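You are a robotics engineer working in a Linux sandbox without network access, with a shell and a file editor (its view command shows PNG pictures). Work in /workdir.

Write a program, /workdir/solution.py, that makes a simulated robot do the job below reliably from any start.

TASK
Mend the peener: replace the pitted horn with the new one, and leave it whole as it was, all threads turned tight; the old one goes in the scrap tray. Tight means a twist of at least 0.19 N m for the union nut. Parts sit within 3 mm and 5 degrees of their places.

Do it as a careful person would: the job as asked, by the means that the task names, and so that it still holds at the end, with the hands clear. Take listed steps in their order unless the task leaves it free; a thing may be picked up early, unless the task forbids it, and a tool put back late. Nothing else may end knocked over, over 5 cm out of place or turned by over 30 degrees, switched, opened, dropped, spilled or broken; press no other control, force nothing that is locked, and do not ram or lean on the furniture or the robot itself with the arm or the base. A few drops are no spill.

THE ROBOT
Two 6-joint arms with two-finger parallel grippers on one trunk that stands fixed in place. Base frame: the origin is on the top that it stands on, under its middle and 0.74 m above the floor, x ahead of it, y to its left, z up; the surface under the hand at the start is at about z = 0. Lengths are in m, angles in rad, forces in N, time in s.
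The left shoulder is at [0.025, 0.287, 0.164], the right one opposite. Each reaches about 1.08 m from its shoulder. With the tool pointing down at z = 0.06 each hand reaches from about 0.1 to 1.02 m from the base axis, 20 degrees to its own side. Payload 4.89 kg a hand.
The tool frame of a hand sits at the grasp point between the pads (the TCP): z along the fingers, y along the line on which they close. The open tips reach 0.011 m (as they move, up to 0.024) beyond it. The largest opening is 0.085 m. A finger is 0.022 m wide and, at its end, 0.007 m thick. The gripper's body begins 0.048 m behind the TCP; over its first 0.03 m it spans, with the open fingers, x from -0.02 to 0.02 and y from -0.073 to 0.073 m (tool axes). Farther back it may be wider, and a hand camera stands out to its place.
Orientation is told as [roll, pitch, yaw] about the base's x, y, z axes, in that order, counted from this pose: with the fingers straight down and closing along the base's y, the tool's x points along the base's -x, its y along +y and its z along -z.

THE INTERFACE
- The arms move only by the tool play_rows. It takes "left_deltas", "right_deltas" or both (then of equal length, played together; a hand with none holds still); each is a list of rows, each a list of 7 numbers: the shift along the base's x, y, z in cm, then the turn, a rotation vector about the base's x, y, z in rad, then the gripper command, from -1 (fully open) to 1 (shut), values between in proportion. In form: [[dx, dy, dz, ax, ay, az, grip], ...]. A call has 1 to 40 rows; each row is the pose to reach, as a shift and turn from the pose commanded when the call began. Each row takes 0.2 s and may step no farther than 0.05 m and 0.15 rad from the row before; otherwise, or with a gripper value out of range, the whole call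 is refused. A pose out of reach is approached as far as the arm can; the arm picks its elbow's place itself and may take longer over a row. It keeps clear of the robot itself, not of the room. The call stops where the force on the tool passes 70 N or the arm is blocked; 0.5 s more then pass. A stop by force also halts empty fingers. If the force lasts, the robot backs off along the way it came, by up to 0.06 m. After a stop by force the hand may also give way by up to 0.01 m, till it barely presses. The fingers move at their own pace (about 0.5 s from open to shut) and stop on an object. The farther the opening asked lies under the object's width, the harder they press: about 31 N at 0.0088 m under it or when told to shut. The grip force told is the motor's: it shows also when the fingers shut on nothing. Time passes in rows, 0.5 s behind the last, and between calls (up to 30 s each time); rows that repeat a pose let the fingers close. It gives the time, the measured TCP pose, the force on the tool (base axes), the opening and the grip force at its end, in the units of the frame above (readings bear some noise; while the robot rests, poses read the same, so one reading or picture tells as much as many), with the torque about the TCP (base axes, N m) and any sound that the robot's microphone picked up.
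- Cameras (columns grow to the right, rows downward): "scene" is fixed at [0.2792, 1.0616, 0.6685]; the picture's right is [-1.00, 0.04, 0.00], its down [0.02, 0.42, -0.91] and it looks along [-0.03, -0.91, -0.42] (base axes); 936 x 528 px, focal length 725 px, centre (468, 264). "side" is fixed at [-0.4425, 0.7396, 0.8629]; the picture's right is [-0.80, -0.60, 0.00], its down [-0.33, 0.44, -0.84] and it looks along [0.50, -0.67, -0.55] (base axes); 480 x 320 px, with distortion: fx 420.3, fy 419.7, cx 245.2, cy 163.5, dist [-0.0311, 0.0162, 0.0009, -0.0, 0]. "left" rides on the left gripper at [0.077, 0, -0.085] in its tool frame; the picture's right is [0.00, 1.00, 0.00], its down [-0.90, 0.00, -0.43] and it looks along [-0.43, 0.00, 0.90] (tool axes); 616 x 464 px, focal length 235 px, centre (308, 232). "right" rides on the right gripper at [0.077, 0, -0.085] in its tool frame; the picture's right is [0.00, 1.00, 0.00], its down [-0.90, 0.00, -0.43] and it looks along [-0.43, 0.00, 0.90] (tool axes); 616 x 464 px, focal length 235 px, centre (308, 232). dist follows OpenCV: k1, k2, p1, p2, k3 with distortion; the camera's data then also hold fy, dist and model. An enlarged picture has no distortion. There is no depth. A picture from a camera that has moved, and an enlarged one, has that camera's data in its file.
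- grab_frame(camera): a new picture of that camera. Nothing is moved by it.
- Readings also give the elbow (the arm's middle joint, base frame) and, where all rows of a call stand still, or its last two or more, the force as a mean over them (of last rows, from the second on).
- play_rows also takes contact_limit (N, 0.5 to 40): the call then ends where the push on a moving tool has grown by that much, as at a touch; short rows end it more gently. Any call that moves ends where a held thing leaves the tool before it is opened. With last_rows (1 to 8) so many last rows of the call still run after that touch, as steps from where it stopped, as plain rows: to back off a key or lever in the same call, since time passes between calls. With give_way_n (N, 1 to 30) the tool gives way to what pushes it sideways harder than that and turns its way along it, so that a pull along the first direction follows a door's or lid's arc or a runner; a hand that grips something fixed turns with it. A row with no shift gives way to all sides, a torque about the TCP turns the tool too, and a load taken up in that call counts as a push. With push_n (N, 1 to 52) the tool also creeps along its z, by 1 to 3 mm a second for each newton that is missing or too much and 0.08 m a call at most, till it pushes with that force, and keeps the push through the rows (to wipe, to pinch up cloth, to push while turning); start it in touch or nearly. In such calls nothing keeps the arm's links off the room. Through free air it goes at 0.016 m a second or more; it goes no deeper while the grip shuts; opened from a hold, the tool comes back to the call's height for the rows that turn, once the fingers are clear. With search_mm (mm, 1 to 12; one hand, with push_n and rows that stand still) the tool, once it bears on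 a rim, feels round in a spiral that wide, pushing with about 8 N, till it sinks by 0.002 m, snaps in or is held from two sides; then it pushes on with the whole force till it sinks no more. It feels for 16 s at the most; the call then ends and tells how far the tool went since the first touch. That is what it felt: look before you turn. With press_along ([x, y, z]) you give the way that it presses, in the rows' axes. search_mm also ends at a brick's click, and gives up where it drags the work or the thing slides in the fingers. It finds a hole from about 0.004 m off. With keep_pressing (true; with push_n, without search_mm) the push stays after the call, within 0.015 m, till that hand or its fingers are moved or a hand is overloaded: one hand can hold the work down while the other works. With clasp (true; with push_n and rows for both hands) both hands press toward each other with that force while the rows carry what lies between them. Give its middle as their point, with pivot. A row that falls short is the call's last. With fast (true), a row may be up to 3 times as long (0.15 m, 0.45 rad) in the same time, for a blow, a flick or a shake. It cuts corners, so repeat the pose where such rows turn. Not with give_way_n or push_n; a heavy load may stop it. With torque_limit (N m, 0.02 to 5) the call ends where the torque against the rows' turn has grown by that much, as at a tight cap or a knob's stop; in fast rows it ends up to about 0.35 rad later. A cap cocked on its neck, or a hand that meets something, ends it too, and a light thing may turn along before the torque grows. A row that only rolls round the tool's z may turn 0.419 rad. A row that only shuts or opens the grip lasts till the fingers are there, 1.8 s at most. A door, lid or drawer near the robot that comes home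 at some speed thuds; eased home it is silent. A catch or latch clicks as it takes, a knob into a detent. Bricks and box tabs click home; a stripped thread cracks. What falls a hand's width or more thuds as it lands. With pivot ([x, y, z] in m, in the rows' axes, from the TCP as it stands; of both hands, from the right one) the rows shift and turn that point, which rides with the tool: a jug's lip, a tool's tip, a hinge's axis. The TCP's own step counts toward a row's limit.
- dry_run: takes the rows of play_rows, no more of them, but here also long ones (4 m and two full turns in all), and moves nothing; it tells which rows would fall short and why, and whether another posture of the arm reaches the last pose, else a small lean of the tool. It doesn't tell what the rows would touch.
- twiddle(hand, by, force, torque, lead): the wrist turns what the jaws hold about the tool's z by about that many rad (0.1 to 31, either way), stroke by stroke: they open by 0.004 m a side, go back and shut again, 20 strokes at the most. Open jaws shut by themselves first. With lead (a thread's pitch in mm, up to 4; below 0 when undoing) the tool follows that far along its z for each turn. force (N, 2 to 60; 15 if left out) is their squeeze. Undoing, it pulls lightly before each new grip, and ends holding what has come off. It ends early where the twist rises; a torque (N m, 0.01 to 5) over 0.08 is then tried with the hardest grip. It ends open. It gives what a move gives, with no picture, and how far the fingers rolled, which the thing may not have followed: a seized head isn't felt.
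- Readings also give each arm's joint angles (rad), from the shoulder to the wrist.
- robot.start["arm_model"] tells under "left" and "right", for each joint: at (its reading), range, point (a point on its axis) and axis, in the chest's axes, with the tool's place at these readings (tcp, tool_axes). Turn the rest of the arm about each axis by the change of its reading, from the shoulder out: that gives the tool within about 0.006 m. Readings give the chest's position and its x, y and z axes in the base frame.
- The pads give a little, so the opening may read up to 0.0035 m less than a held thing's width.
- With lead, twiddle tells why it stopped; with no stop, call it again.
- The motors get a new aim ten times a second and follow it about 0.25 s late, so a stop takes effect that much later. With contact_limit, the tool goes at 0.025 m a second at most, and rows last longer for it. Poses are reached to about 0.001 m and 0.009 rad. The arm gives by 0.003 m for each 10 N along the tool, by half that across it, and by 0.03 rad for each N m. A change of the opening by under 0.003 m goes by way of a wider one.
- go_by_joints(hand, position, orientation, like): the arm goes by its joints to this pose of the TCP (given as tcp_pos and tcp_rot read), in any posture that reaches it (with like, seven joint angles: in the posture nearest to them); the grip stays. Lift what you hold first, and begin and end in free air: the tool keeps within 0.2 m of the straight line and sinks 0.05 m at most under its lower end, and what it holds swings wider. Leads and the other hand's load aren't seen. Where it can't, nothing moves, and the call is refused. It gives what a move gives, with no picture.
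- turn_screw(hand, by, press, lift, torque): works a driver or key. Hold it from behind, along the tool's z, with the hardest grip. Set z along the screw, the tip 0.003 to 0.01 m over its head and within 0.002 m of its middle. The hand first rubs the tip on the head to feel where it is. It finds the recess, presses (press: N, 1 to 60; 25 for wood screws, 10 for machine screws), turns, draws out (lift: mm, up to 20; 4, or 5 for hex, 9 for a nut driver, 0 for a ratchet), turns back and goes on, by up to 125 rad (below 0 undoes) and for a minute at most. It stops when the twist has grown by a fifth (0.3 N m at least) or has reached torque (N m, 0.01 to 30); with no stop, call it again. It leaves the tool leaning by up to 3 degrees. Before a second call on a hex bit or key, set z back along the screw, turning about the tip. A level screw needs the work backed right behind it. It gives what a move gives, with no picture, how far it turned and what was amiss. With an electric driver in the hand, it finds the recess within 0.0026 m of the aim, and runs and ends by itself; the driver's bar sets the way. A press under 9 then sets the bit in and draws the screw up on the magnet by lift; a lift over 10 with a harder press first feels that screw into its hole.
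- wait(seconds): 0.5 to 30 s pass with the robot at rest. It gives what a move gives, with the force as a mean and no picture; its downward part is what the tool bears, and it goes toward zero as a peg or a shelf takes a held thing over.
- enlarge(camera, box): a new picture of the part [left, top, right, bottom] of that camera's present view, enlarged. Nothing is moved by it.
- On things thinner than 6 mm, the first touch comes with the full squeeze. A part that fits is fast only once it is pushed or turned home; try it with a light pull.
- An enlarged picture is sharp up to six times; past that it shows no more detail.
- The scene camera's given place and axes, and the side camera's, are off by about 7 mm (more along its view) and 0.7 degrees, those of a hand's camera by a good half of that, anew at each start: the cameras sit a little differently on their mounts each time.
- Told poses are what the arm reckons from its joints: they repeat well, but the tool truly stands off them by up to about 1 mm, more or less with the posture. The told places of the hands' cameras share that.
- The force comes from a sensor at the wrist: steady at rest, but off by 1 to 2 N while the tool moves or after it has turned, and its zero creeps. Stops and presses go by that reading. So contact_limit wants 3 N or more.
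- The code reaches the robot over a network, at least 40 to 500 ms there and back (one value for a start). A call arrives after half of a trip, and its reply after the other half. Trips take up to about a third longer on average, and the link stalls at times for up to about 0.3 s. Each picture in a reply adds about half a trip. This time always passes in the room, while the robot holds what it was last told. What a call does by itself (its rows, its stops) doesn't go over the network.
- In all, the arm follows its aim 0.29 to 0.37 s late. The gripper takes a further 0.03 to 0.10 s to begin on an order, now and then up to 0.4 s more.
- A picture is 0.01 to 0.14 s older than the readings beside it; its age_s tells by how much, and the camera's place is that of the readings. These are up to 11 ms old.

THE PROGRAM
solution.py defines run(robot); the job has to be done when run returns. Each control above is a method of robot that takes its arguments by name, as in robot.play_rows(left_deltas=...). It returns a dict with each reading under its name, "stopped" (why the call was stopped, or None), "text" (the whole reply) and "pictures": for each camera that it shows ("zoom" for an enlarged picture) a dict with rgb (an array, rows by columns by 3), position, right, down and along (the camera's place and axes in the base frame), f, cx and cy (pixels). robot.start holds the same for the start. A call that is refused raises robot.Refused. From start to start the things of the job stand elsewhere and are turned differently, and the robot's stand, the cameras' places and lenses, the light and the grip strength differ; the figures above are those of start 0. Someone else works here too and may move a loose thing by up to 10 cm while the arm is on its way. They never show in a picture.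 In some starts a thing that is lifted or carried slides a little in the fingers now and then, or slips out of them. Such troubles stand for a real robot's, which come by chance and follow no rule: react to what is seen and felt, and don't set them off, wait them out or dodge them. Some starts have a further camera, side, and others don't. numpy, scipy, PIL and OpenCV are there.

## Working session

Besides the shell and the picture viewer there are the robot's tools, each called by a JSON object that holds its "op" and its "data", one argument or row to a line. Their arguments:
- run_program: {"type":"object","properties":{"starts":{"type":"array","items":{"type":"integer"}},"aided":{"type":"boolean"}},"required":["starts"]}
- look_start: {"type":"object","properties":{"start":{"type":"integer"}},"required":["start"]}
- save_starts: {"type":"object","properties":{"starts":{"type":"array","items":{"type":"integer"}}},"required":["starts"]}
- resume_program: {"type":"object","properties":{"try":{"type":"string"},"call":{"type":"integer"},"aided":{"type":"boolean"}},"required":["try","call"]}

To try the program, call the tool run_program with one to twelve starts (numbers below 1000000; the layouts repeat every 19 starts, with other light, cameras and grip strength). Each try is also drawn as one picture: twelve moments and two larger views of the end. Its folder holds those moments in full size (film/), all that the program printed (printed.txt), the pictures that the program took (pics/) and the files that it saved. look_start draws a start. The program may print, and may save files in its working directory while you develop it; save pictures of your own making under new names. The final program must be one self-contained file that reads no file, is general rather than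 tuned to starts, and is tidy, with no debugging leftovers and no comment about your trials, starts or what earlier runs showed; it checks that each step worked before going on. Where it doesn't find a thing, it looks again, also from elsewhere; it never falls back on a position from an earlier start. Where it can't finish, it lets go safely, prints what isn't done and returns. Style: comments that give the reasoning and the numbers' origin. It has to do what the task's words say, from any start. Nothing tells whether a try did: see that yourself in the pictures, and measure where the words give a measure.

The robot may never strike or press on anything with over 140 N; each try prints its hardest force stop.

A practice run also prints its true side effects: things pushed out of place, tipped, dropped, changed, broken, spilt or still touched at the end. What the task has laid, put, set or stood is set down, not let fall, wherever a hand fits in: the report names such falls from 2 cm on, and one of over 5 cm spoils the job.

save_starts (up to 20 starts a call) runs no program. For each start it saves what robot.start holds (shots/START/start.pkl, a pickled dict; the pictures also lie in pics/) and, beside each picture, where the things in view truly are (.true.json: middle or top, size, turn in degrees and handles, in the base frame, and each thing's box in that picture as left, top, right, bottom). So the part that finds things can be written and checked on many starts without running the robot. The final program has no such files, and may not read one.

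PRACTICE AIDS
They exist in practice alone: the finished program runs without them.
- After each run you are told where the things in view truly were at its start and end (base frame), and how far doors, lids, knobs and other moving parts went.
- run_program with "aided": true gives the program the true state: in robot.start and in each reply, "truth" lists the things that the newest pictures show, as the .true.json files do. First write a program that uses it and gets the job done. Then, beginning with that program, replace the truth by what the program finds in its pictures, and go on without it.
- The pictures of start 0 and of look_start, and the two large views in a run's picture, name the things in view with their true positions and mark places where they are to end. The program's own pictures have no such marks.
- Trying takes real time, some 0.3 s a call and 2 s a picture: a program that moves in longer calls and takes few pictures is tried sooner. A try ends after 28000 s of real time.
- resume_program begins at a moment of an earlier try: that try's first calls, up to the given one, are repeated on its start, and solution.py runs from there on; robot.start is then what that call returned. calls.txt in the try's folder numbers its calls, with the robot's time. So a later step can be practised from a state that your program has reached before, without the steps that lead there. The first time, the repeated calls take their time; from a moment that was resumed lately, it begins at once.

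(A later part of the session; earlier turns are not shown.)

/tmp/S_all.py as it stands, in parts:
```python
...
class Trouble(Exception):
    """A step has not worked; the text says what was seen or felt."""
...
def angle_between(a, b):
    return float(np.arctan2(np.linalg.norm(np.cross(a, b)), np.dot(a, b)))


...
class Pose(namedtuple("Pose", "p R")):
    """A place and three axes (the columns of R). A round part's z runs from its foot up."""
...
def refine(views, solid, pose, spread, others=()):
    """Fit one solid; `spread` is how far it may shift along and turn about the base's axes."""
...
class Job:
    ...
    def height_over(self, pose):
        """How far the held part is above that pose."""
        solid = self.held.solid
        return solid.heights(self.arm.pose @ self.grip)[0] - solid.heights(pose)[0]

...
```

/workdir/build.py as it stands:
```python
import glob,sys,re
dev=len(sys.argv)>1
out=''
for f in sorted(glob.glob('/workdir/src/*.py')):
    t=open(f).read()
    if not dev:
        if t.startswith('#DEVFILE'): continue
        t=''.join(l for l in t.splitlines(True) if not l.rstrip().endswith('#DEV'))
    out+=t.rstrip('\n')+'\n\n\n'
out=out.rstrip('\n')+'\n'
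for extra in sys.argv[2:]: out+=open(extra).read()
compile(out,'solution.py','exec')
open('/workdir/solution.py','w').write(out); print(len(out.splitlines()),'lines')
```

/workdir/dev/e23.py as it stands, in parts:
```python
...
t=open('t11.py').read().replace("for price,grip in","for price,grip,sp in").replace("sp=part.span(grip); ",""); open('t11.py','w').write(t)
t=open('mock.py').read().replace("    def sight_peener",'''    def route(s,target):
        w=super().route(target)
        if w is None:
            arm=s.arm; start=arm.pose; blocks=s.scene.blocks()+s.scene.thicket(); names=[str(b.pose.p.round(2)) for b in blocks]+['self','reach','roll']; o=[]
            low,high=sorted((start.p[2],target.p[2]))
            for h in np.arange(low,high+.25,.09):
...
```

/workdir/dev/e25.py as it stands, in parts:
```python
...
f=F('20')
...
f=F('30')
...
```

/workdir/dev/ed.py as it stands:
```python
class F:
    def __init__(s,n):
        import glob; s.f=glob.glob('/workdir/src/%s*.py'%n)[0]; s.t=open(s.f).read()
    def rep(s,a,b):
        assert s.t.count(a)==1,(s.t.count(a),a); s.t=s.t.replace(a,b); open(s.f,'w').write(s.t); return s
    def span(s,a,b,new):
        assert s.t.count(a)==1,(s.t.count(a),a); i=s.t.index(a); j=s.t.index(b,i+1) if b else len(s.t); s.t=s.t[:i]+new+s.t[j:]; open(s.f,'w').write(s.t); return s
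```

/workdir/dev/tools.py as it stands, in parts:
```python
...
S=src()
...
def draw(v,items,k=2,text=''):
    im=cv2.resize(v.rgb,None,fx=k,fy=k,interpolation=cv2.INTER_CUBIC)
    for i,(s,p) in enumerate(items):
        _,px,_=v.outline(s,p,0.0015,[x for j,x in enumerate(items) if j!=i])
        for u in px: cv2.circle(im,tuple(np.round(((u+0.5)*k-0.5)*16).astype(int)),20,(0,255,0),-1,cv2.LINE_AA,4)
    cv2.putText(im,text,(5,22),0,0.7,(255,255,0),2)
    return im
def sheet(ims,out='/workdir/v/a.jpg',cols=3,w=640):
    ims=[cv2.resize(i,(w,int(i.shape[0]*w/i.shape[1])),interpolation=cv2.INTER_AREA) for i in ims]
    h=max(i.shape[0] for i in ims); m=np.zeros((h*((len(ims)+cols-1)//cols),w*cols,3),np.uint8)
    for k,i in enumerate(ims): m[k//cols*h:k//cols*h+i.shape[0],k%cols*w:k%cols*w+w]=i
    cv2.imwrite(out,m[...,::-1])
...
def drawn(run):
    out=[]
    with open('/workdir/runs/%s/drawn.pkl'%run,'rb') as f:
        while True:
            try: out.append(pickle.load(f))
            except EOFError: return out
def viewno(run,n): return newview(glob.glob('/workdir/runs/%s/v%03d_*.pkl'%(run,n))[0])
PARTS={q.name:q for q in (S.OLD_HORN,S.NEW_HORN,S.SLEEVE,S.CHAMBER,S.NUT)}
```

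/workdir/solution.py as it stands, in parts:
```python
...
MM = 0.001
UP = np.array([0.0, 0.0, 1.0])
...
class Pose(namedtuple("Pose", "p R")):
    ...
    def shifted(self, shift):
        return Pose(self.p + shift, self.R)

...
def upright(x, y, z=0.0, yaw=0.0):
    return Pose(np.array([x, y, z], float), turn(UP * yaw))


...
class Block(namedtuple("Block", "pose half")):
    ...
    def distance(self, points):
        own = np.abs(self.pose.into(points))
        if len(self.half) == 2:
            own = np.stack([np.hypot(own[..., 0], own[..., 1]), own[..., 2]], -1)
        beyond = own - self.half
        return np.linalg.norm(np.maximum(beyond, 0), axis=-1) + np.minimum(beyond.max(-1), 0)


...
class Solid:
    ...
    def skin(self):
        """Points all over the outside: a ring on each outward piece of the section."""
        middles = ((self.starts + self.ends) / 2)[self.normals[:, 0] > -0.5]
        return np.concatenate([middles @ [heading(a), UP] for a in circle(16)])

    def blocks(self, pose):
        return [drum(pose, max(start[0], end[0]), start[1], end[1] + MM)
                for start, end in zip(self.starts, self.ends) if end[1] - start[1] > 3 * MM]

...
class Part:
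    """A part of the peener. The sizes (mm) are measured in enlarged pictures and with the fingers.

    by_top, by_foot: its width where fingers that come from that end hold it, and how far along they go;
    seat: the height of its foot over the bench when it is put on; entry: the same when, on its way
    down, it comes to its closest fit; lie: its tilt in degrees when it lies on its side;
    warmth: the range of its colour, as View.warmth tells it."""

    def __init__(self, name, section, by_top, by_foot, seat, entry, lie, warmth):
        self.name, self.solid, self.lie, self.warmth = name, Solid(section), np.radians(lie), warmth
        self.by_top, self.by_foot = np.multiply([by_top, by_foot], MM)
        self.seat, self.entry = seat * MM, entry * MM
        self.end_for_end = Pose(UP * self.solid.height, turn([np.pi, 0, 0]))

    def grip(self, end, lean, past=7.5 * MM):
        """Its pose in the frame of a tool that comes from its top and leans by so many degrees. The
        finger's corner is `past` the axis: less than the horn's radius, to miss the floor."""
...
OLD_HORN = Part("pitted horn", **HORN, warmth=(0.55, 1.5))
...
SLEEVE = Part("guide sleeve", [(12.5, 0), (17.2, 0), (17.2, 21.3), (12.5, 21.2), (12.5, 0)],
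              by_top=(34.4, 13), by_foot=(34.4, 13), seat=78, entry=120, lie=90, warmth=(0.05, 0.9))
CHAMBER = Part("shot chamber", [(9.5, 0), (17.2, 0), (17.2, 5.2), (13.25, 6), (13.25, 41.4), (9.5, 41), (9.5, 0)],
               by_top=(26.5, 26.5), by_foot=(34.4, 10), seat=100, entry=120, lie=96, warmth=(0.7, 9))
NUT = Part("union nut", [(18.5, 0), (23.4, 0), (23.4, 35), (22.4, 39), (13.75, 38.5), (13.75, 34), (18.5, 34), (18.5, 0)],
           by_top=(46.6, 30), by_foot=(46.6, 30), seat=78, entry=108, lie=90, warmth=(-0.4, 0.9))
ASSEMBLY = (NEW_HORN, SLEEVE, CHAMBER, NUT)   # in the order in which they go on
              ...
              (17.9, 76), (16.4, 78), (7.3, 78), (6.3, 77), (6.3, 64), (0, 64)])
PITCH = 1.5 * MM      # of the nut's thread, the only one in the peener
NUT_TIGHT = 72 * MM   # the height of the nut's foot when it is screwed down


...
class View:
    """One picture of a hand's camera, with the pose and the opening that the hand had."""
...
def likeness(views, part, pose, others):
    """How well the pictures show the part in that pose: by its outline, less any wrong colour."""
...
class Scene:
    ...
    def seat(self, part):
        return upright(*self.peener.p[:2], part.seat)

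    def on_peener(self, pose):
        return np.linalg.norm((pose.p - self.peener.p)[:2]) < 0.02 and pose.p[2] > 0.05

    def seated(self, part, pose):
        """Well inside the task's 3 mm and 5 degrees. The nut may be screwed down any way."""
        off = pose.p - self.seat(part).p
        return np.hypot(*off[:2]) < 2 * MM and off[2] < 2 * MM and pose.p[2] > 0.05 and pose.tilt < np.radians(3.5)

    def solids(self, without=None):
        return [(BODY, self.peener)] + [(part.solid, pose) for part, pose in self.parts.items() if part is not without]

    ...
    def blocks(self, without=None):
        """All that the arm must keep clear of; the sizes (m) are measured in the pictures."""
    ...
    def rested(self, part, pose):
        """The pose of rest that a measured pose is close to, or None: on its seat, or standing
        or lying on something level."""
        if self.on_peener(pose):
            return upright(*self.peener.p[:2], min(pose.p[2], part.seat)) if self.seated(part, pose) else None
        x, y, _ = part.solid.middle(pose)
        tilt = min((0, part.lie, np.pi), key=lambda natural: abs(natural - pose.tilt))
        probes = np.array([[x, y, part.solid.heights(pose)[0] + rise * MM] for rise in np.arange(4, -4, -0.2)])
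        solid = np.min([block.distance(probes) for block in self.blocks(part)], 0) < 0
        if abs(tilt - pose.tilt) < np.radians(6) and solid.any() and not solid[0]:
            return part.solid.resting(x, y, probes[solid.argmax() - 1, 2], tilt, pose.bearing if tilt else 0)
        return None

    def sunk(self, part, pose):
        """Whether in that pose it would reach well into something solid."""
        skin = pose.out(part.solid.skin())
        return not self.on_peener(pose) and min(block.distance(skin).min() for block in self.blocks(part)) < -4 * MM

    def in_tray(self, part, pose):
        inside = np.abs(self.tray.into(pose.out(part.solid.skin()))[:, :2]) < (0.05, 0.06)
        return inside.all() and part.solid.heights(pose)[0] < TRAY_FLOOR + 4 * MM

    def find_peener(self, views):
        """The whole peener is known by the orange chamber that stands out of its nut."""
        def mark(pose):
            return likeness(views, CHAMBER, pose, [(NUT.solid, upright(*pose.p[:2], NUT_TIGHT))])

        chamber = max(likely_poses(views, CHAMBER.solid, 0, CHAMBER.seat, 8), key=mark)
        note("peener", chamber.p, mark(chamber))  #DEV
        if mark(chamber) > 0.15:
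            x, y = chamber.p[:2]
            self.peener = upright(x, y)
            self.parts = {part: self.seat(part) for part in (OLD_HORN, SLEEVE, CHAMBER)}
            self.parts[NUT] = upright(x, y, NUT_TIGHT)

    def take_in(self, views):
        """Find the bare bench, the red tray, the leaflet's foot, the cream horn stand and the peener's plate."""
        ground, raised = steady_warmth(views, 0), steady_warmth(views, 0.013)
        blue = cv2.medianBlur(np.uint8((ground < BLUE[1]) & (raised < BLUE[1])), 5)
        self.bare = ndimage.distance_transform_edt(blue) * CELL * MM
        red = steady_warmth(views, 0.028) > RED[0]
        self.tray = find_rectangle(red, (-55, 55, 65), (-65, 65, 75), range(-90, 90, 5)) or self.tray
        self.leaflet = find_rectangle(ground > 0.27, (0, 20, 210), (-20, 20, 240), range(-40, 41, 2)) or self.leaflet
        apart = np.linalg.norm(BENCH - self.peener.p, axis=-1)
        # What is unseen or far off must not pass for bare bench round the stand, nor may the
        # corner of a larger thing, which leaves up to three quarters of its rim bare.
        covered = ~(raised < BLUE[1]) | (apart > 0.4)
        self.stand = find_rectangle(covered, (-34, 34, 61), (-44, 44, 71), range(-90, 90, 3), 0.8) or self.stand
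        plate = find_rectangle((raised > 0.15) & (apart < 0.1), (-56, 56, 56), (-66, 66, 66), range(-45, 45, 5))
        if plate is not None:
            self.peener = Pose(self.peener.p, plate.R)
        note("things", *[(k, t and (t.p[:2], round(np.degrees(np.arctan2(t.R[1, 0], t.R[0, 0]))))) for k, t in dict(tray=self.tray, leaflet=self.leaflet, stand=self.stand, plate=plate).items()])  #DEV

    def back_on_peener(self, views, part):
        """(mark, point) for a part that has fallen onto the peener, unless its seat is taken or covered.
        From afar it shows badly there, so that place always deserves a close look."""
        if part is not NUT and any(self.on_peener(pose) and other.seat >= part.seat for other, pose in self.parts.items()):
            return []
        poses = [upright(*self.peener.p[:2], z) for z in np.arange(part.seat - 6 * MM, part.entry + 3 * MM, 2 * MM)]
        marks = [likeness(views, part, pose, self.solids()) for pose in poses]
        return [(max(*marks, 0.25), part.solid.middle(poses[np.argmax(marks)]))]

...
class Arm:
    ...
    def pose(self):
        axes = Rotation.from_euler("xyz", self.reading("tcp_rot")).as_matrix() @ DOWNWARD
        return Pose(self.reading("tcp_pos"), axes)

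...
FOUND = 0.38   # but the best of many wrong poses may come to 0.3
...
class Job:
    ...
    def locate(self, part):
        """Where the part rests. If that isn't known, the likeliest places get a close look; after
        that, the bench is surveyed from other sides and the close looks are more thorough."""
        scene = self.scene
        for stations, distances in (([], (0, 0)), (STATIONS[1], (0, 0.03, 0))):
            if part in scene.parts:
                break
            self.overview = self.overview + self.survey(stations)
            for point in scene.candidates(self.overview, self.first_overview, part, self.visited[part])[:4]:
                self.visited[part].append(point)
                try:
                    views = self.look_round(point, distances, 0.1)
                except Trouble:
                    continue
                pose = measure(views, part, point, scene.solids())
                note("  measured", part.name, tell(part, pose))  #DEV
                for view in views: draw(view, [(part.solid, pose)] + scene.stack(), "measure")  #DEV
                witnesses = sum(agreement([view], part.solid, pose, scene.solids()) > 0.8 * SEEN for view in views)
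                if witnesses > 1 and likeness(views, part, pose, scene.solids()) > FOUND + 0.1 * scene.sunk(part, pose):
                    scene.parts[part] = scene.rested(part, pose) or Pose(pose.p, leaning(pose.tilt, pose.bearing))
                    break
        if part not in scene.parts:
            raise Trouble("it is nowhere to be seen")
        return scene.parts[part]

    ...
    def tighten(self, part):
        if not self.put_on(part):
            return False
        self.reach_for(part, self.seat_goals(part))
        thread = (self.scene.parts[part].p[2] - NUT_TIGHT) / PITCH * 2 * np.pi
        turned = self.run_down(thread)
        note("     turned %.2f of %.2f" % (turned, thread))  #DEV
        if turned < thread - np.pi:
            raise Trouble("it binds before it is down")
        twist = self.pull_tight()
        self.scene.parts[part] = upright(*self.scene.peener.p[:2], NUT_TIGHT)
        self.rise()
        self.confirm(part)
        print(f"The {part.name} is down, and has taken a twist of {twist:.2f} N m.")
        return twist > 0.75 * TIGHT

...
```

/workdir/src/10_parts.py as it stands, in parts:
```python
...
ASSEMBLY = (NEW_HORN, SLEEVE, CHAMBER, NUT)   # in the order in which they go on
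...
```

```bash
cd /workdir && grep -n -B12 -A3 "TROUBLE putting on the union nut" runs/019_start156/log.txt | cut -c1-200; echo; grep -n -B10 -A12 "TROUBLE putting on the guide" runs/019_start135/log.txt | cut -c1-200;  grep -h -B2 "no hand" runs/019_*/log.txt | cut -c1-120 | head -20
```

```text
172-== putting on the union nut 646.7 cpu 118
173-  TEST forget union nut mid [0.285  0.0599 0.0195] foot 0.0000 tilt 0.0 bearing 0
174-things ('tray', (array([ 0.2415, -0.0675]), 0)) ('leaflet', (array([0.345, 0.117]), 4)) ('stand', (array([0.234, 0.351]), 0)) ('plate', (array([0.1695, 0.1485]), 0))
175-  candidate union nut 0.53 0.53 [0.136  0.1825 0.0363]
176-  candidate union nut 0.57 0.47 [0.018  0.5265 0.024 ]
177-  candidate union nut 0.57 0.45 [0.0585 0.5535 0.024 ]
178-  candidate union nut 0.43 0.43 [0.0435 0.3165 0.024 ]
179-  measured union nut mid [0.1324 0.1811 0.0342] foot 0.0332 tilt 86.9 bearing -0
180-     likeness union nut 0.43 warmth 0.33
181-  plan union nut right 16.32 lean 130
182-     moved [-3.5568  2.7121  0.    ]
183-     likeness union nut 0.19 warmth 0.38
184:TROUBLE putting on the union nut it isn't where it was
185-== putting on the union nut 683.1 cpu 135
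186-things ('tray', (array([ 0.2415, -0.0675]), 0)) ('leaflet', (array([0.345, 0.117]), 4)) ('stand', (array([0.234, 0.351]), 0)) ('plate', (array([0.1695, 0.1485]), 0))
187-  candidate union nut 0.58 0.47 [0.018 0.525 0.024]
188-  candidate union nut 0.57 0.45 [0.0585 0.5535 0.024 ]
189-  candidate union nut 0.53 0.43 [0.136  0.1824 0.0363]
190-  candidate union nut 0.43 0.43 [0.045  0.3165 0.024 ]
191-  measured union nut mid [0.0311 0.5286 0.0413] foot 0.0467 tilt 106.0 bearing 171
192-     likeness union nut 0.39 warmth 0.43
193-  plan union nut left 17.46 lean 90
194-     moved [-3.1222  4.2452  0.    ]
195-     likeness union nut 0.07 warmth -0.02
196:TROUBLE putting on the union nut it isn't where it was
197-== putting on the union nut 731.3 cpu 152
198-things ('tray', (array([ 0.243 , -0.0705]), 0)) ('leaflet', (array([0.348 , 0.1095]), 4)) ('stand', (array([0.234 , 0.3495]), 0)) ('plate', (array([0.171, 0.147]), 0))
199-  candidate union nut 0.35 0.35 [0.1349 0.116  0.0364]

110-     moved [-0.2949 -0.024   0.    ]
111-     likeness guide sleeve 0.63 warmth 0.36
112-     in hand 2 0.66 [ 0.1  0.3 -0. ] 0.0 deg | 0.61 [ 0.7  0.6 -1.1] 0.0 deg | 0.66 [ 0.1  0.3 -0. ] 0.0 deg |
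113-     peener shift [-1.0302  1.1181 -0.3052] [0.2249 0.0518 0.    ]
114-     in hand 2 0.51 [ 0.5 -0.1  0. ] 0.0 deg | 0.55 [-4.5 -0.4  5.9] 3.4 deg | 0.55 [-4.5 -0.4  5.9] 3.4 deg |
115-     likeness new horn 0.57 warmth 0.35
116-     points 128
117-     in hand 2 0.65 [-4.8 -0.4  5.9] 3.4 deg | 0.50 [-0.  -0.4  0.6] 3.1 deg | 0.65 [-4.8 -0.4  5.9] 3.4 deg |
118-     on the rim at 44.8
119-     seated at 18.0 [-1.0215  1.5795 18.1685]
120:TROUBLE putting on the guide sleeve it has stopped 18 mm over its seat
121-== putting on the guide sleeve 450.5 cpu 81
122-     in hand 2 0.45 [-3.7 -0.4  5.9] 3.4 deg | 0.51 [-1.2 -0.9  2.8] 5.3 deg | 0.51 [-1.2 -0.9  2.8] 5.3 deg |
123-     in hand 2 0.42 [-0.8 -0.7  2.8] 5.3 deg | 0.61 [ 3.3 -1.7 -4.2] 5.1 deg | 0.61 [ 3.3 -1.7 -4.2] 5.1 deg |
124-     ground shown 0.29 wrong 0.014
125-     rests at 7.5
126-     moved [-0.4184 -1.8262  0.    ]
127-     likeness guide sleeve 0.60 warmth 0.42
128-== putting on the guide sleeve 469.6 cpu 82
129-  plan guide sleeve right 1.85 lean 65
130-     moved [-0.0568  0.1844  0.    ]
131-     likeness guide sleeve 0.64 warmth 0.38
132-     moved [0.072  0.0172 0.    ]
     likeness union nut 0.65 warmth 0.21
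  TEST turn over union nut
TROUBLE taking off the union nut no hand can get at it
--
     likeness union nut 0.59 warmth 0.22
  TEST turn over union nut
TROUBLE taking off the union nut no hand can get at it
--
     likeness union nut 0.49 warmth 0.21
  TEST turn over union nut
TROUBLE taking off the union nut no hand can get at it
--
     likeness union nut 0.60 warmth 0.27
  TEST turn over union nut
TROUBLE taking off the union nut no hand can get at it
--
     likeness union nut 0.63 warmth 0.26
  TEST turn over union nut
TROUBLE taking off the union nut no hand can get at it
--
```

```bash
cd /workdir/dev && cat > e37.py <<'EOF'
from ed import F
s=F('30')
s.span('''    def seated(self, part, pose):''','''    def solids(self''','''    def too_deep(self, part, pose):
        """Lower on the peener than it can get: the peener's own neck looks much like the sleeve."""
        return self.on_peener(pose) and pose.p[2] < part.home - 3 * MM

    def seated(self, part, pose):
        """Well inside the task's 3 mm and 5 degrees. The nut may be screwed down any way."""
        off = pose.p - self.seat(part).p
        return max(np.hypot(*off[:2]), off[2]) < 2 * MM and pose.tilt < np.radians(3.5) and not self.too_deep(part, pose)

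''')
s.rep('''< 0.02 and pose.p[2] > 0.05
''','''< 0.02
''')
s.rep('''            return upright(*self.peener.p[:2], min(pose.p[2], part.seat)) if self.seated(part, pose) else None
''','''            height = np.clip(pose.p[2], part.home, part.seat)
            return upright(*self.peener.p[:2], height) if self.seated(part, pose) else None
''')
s.span('''    def sunk(self, part, pose):''','''    def in_tray''','''    def unlikely(self, part, pose):
        """Whether in that pose it would rest on nothing level, or reach into something solid."""
        depth = -min(block.distance(pose.out(part.solid.skin())).min() for block in self.blocks(part))
        return self.rested(part, pose) is None or (depth > 4 * MM and not self.on_peener(pose))

''')
s.rep("np.arange(part.seat - 6 * MM, part.entry","np.arange(part.home, part.entry")
s.rep("upright(*pose.p[:2], NUT_TIGHT)","upright(*pose.p[:2], NUT.home)")
s.span('''            x, y = chamber.p[:2]
''','''    def take_in''','''            self.peener = upright(*chamber.p[:2])
            self.parts = {part: self.peener.shifted(UP * part.home) for part in (OLD_HORN, SLEEVE, CHAMBER, NUT)}

''')
j=F('50')
j.rep('''                if witnesses > 1 and likeness(views, part, pose, scene.solids()) > FOUND + 0.1 * scene.sunk(part, pose):
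''','''                mark = likeness(views, part, pose, scene.solids()) - 0.07 * scene.unlikely(part, pose)
                if witnesses > 1 and mark > FOUND and not scene.too_deep(part, pose):
''')
j.rep("(self.scene.parts[part].p[2] - NUT_TIGHT)","(self.scene.parts[part].p[2] - part.home)")
j.rep("upright(*self.scene.peener.p[:2], NUT_TIGHT)","upright(*self.scene.peener.p[:2], part.home)")
p=F('10')
p.rep('''    down, it comes to its closest fit; lie: its tilt in degrees when it lies on its side;
    warmth: the range of its colour, as View.warmth tells it."""

    def __init__(self, name, section, by_top, by_foot, seat, entry, lie, warmth):''','''    down, it comes to its closest fit; thread: how far it is screwed down from its seat to be home;
    lie: its tilt in degrees when it lies on its side; warmth: the range of its colour (see View.warmth)."""

    def __init__(self, name, section, by_top, by_foot, seat, entry, lie, warmth, thread=0):''')
p.rep("self.seat, self.entry = seat * MM, entry * MM","self.seat, self.entry, self.home = seat * MM, entry * MM, (seat - thread) * MM")
p.rep("lie=90, warmth=(-0.4, 0.9))","lie=90, warmth=(-0.4, 0.9), thread=6)")
p.rep('''PITCH = 1.5 * MM      # of the nut's thread, the only one in the peener
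NUT_TIGHT = 72 * MM   # the height of the nut's foot when it is screwed down
''','''PITCH = 1.5 * MM   # of the nut's thread, the only one in the peener
''')
EOF
python3 e37.py && cd .. && python3 build.py dev && grep -n NUT_TIGHT solution.py dev/*.py | grep -v "dev/e[0-9]"; cat dev/tools.py; cat dev/t16.py
```

```text
1745 lines
import glob,pickle,sys,numpy as np,cv2,time
np.set_printoptions(precision=2,suppress=True,linewidth=170)
def load(p): return pickle.load(open(p,'rb'))
def src():
    import types
    m=types.ModuleType('S'); code=''.join(open(f).read() for f in sorted(glob.glob('/workdir/src/*.py')))
    open('/tmp/S_all.py','w').write(code); exec(compile(code,'/tmp/S_all.py','exec'),m.__dict__); return m
S=src()
def oldview(f,corr=None):
    d=load(f); h=d['hand']; r=d['read']
    tool=S.Pose(np.array(r[h+'_tcp_pos']),S.Rotation.from_euler('xyz',r[h+'_tcp_rot']).as_matrix()@S.DOWNWARD)
    v=S.View(d['pic'],tool,r[h+'_finger_gap'],corr or S.upright(0,0),0.0)
    t=d['truth'] or []; t=t['things'] if isinstance(t,dict) else t
    v.truth={x['name']:x for x in t if 'centre' in x}; return v
def draw(v,items,k=2,text=''):
    im=cv2.resize(v.rgb,None,fx=k,fy=k,interpolation=cv2.INTER_CUBIC)
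    for i,(s,p) in enumerate(items):
        _,px,_=v.outline(s,p,0.0015,[x for j,x in enumerate(items) if j!=i])
        for u in px: cv2.circle(im,tuple(np.round(((u+0.5)*k-0.5)*16).astype(int)),20,(0,255,0),-1,cv2.LINE_AA,4)
    cv2.putText(im,text,(5,22),0,0.7,(255,255,0),2)
    return im
def sheet(ims,out='/workdir/v/a.jpg',cols=3,w=640):
    ims=[cv2.resize(i,(w,int(i.shape[0]*w/i.shape[1])),interpolation=cv2.INTER_AREA) for i in ims]
    h=max(i.shape[0] for i in ims); m=np.zeros((h*((len(ims)+cols-1)//cols),w*cols,3),np.uint8)
    for k,i in enumerate(ims): m[k//cols*h:k//cols*h+i.shape[0],k%cols*w:k%cols*w+w]=i
    cv2.imwrite(out,m[...,::-1])
import os
if os.path.exists('/workdir/v/a.jpg'): os.remove('/workdir/v/a.jpg')
def newview(f):
    d=load(f); v=S.View.__new__(S.View); v.rgb=cv2.imdecode(d['png'],1); v.f=d['f']; v.centre=d['centre']; v.told=S.Pose(*d['told']); v.camera=S.Pose(*d['camera']); v.tool=S.Pose(*d['tool']); v.gap=d['gap']; v.cast=d['cast']; v.edge_maps={}; return v
def drawn(run):
    out=[]
    with open('/workdir/runs/%s/drawn.pkl'%run,'rb') as f:
        while True:
            try: out.append(pickle.load(f))
            except EOFError: return out
def viewno(run,n): return newview(glob.glob('/workdir/runs/%s/v%03d_*.pkl'%(run,n))[0])
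PARTS={q.name:q for q in (S.OLD_HORN,S.NEW_HORN,S.SLEEVE,S.CHAMBER,S.NUT)}
from tools import *
for run in sys.argv[1:]:
    try: D=drawn(run)
    except FileNotFoundError: continue
    i=0
    while i<len(D):
        n,tag,items=D[i]
        if tag!='measure': i+=1; continue
        k=sum(1 for d in D[i:i+3] if d[0]==n and d[1]=='measure'); i+=k
        fs=sorted(glob.glob('/workdir/runs/%s/v*_zoom.pkl'%run)); fs=[f for f in fs if int(f.split('/v')[-1][:3])<=n][-k:]
        vs=[newview(f) for f in fs]; part=PARTS[items[0][0]]; pose=S.Pose(*items[0][1])
        others=[(PARTS[a].solid if a in PARTS else S.BODY,S.Pose(*b)) for a,b in items[1:]]
        per=[(round(float(S.agreement([v],part.solid,pose,others)),2),len(v.outline(part.solid,pose,.0015,others)[0])) for v in vs]
        if min(per)[0]<.53: print(run,part.name,'%.2f'%S.agreement(vs,part.solid,pose,others),per,S.tell(part,pose))
```

```bash
cd /workdir/dev && cat > t18.py <<'EOF'
from tools import *
res={}
for d in sorted(glob.glob('../runs/01[4-9]_*')):
    run=d.split('/')[-1]
    try: D=drawn(run)
    except FileNotFoundError: continue
    for n,tag,items in D:
        names=[a for a,_ in items]
        if tag not in('confirm','cal') or 'body' not in names: continue
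        P={a:S.Pose(*b) for a,b in items}; c=P['body'].p
        on=[a for a in P if a!='body' and np.linalg.norm((P[a].p-c)[:2])<.005]
        if len(on)>3: continue
        nxt=S.ASSEMBLY[len(on)]
        v=viewno(run,n); others=[(PARTS[a].solid if a in PARTS else S.BODY,P[a]) for a in on+['body']]
        if tag=='confirm' and names[0] not in on: continue
        pose=S.refine([v],nxt.solid,S.upright(*c[:2],nxt.seat),[.001]*3+[.02]*3,others)
        res.setdefault(nxt.name,[]).append(S.likeness([v],nxt,pose,others))
for k,x in res.items(): print('RES',k,len(x),np.percentile(x,[10,50,90,100]))
EOF
python3 t18.py | grep RES
```

```text
RES union nut 165 [0.071  0.1531 0.2136 0.2856]
RES shot chamber 149 [-0.7222 -0.4756 -0.3909 -0.2767]
RES guide sleeve 164 [0.1393 0.2178 0.3603 0.486 ]
```

```bash
cd /workdir/dev && cat > t19.py <<'EOF'
from tools import *
S.note=lambda *a:None
ims=[]
rows=[]
for d in sorted(glob.glob('../runs/01[4-9]_*')):
    run=d.split('/')[-1]
    try: D=drawn(run)
    except FileNotFoundError: continue
    for n,tag,items in D:
        names=[a for a,_ in items]
        if tag not in('confirm',) or 'body' not in names: continue
        P={a:S.Pose(*b) for a,b in items}; c=P['body'].p
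        on=[a for a in P if a!='body' and np.linalg.norm((P[a].p-c)[:2])<.005]
        if len(on)not in(1,2) or names[0] not in on: continue
        v=viewno(run,n); others=[(PARTS[a].solid if a in PARTS else S.BODY,P[a]) for a in on+['body'] if 'sleeve' not in a]
        seat=S.upright(*c[:2],S.SLEEVE.seat)
        pose=S.refine([v],S.SLEEVE.solid,seat,[.001]*3+[.02]*3,others)
        m=S.likeness([v],S.SLEEVE,pose,others); m0=S.likeness([v],S.SLEEVE,seat,others)
        e=v.camera.p-seat.p
        rows.append((len(on),m,m0,np.degrees(S.angle_between(e,S.UP)),np.linalg.norm(e),*(pose.p-seat.p)*1000))
        if len(on)==1 and m>.4: ims.append(draw(v,[(S.SLEEVE.solid,pose)],1,'%s %.2f'%(run,m)))
rows=np.array(rows); f=rows[rows[:,0]==1]; print(f[np.argsort(-f[:,1])[:20]].round(2)); t=rows[rows[:,0]==2]; print(np.percentile(t[:,1:3],[0,10,50],axis=0)); print(np.percentile(f[:,1:3],[50,90,100],axis=0))
sheet(ims[:6])
EOF
python3 t19.py
```

```text
[[ 1.    0.49  0.21 12.7   0.21 -0.54  2.2  -0.8 ]
 [ 1.    0.41  0.19 12.43  0.2   0.72  1.86 -0.55]
 [ 1.    0.41  0.2  13.13  0.2  -0.47  2.11 -0.6 ]
 [ 1.    0.41  0.26 14.11  0.15 -0.   -0.42  0.77]
 [ 1.    0.4   0.2  11.96  0.2   0.3   2.07 -0.46]
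 [ 1.    0.4   0.22 11.67  0.2   0.03 -2.03 -0.6 ]
 [ 1.    0.4   0.2  12.13  0.2   0.37  1.98 -0.44]
 [ 1.    0.38  0.23 17.18  0.16  0.61 -0.27 -0.31]
 [ 1.    0.38  0.26 15.57  0.16 -0.17  0.43 -0.07]
 [ 1.    0.37  0.28 16.27  0.15 -0.4  -0.59 -0.34]
 [ 1.    0.37  0.27 17.18  0.16 -0.14 -0.39 -0.14]
 [ 1.    0.36  0.27 16.93  0.16 -0.27 -0.41 -0.17]
 [ 1.    0.36  0.27 88.22  0.12 -1.95  1.43  0.02]
 [ 1.    0.36  0.28 16.53  0.16  0.3  -0.36 -0.13]
 [ 1.    0.35  0.1  80.8   0.14  0.05 -0.06 -1.43]
 [ 1.    0.35  0.26 15.62  0.16  0.27 -0.47  0.28]
 [ 1.    0.34  0.24 17.16  0.15 -0.21 -0.67 -0.14]
 [ 1.    0.34  0.31 16.67  0.16  0.27 -0.35 -0.13]
 [ 1.    0.34  0.19 14.93  0.21 -0.55 -0.79  0.35]
 [ 1.    0.34  0.27 15.71  0.16  0.04 -0.51 -0.06]]
[[0.5466 0.2762]
 [0.6095 0.4651]
 [0.6631 0.6177]]
[[0.2275 0.1853]
 [0.3565 0.2637]
 [0.486  0.3094]]
```

View /workdir/v/a.jpg

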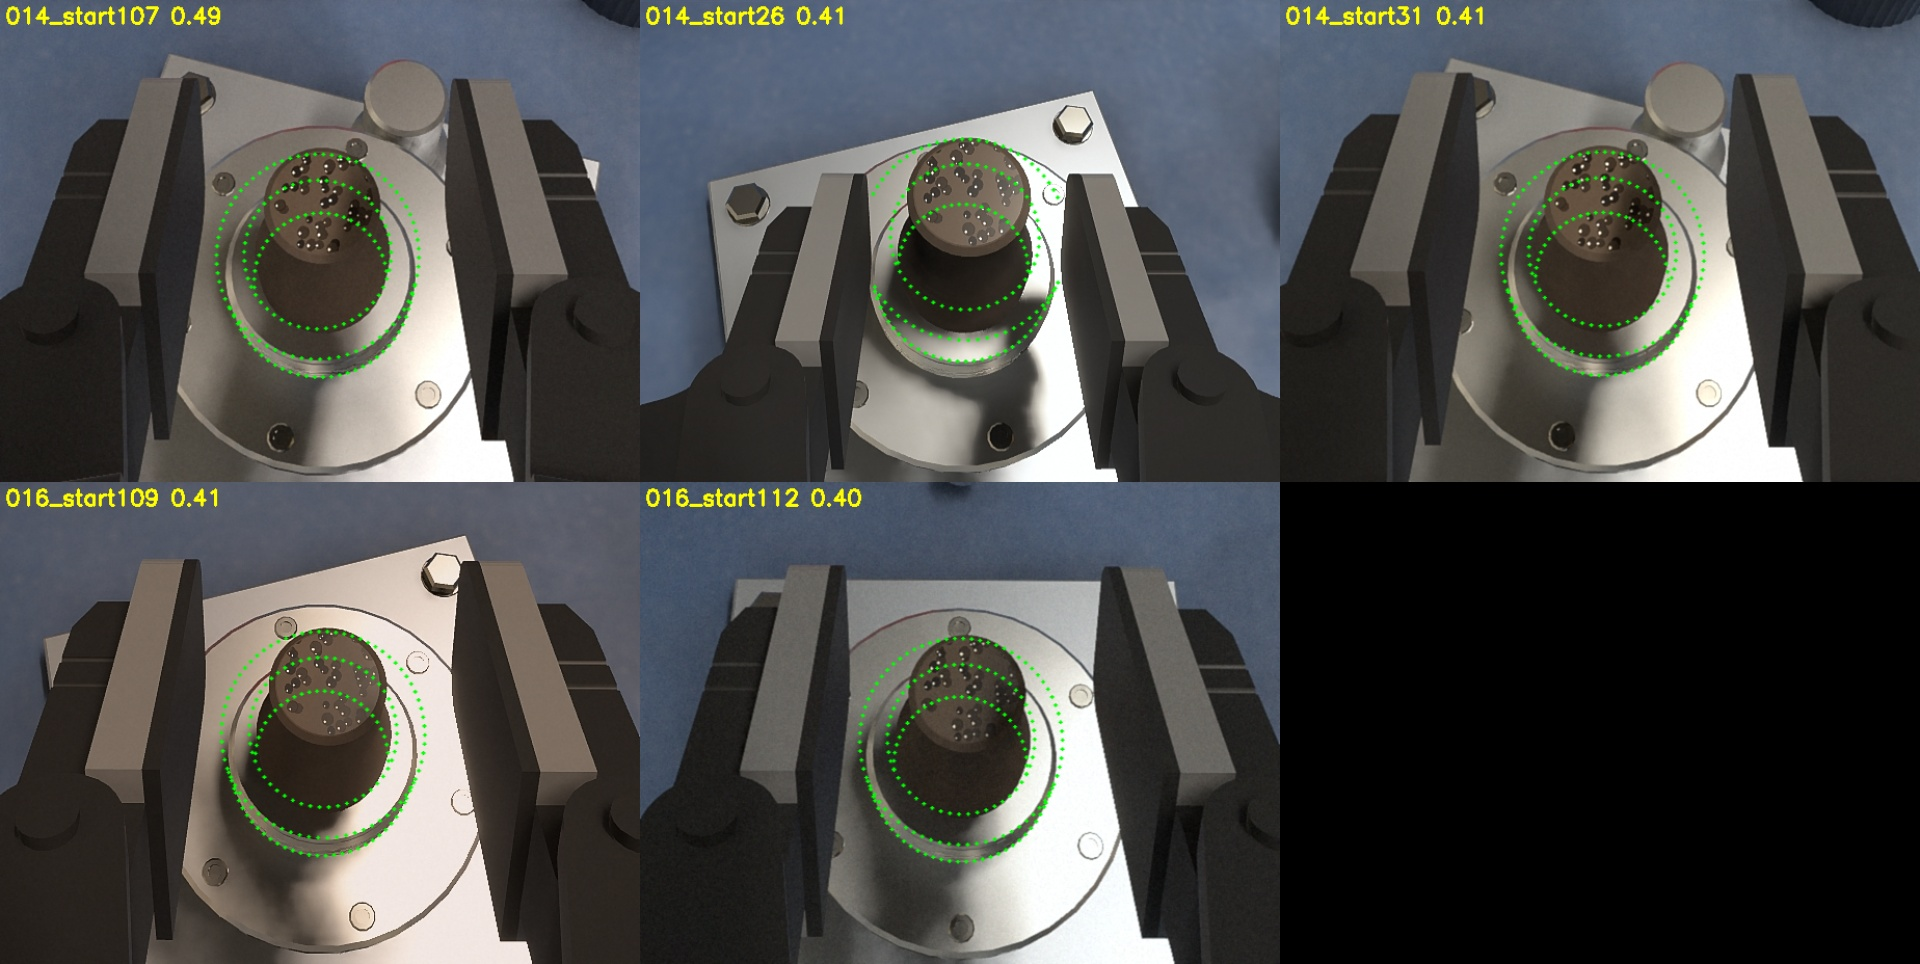

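```bash
cd /workdir && grep -h "seated at" runs/01[4-9]_*/log.txt | awk '{print $3}' | sort -n | awk '{a[NR]=$1} END{for(i=1;i<=8;i++)printf "%s ",a[i]; printf "... "; for(i=NR-10;i<=NR;i++)printf "%s ",a[i]; print NR}'; cd dev && cat > e38.py <<'EOF'
from ed import F
s=F('30')
s.span('''    def unlikely(self, part, pose):''','''    def in_tray''','''    def doubtful(self, part, pose):
        """Whether it would be among the peener's many rims, in something solid, or on nothing level."""
        depth = -min(block.distance(pose.out(part.solid.skin())).min() for block in self.blocks(part))
        return self.on_peener(pose) or depth > 4 * MM or self.rested(part, pose) is None

''')
j=F('50')
j.rep("scene.unlikely(","scene.doubtful(")
j.rep('''mm over its seat")
        return seat
''','''mm over its seat")
        if part is CHAMBER and self.height_over(seat) < -3 * MM:   # without the sleeve it goes 4 mm deeper
            del self.scene.parts[SLEEVE]
            raise Trouble("it has gone too deep to be resting on the sleeve")
        return seat
''')
EOF
python3 e38.py && cd .. && python3 build.py dev && cd dev && python3 mock.py 0 1 4 | grep -E "END|FAIL|TROUBLE|Error"
```

```text
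-4.3 -1.1 -1.0 -0.9 -0.8 -0.7 -0.7 -0.7 ... 1.2 1.2 1.4 1.5 1.5 1.6 2.1 2.5 2.9 18.0 24.2 169
1748 lines
END 431.80000000000047
END 460.40000000000043
END 430.6000000000004
```

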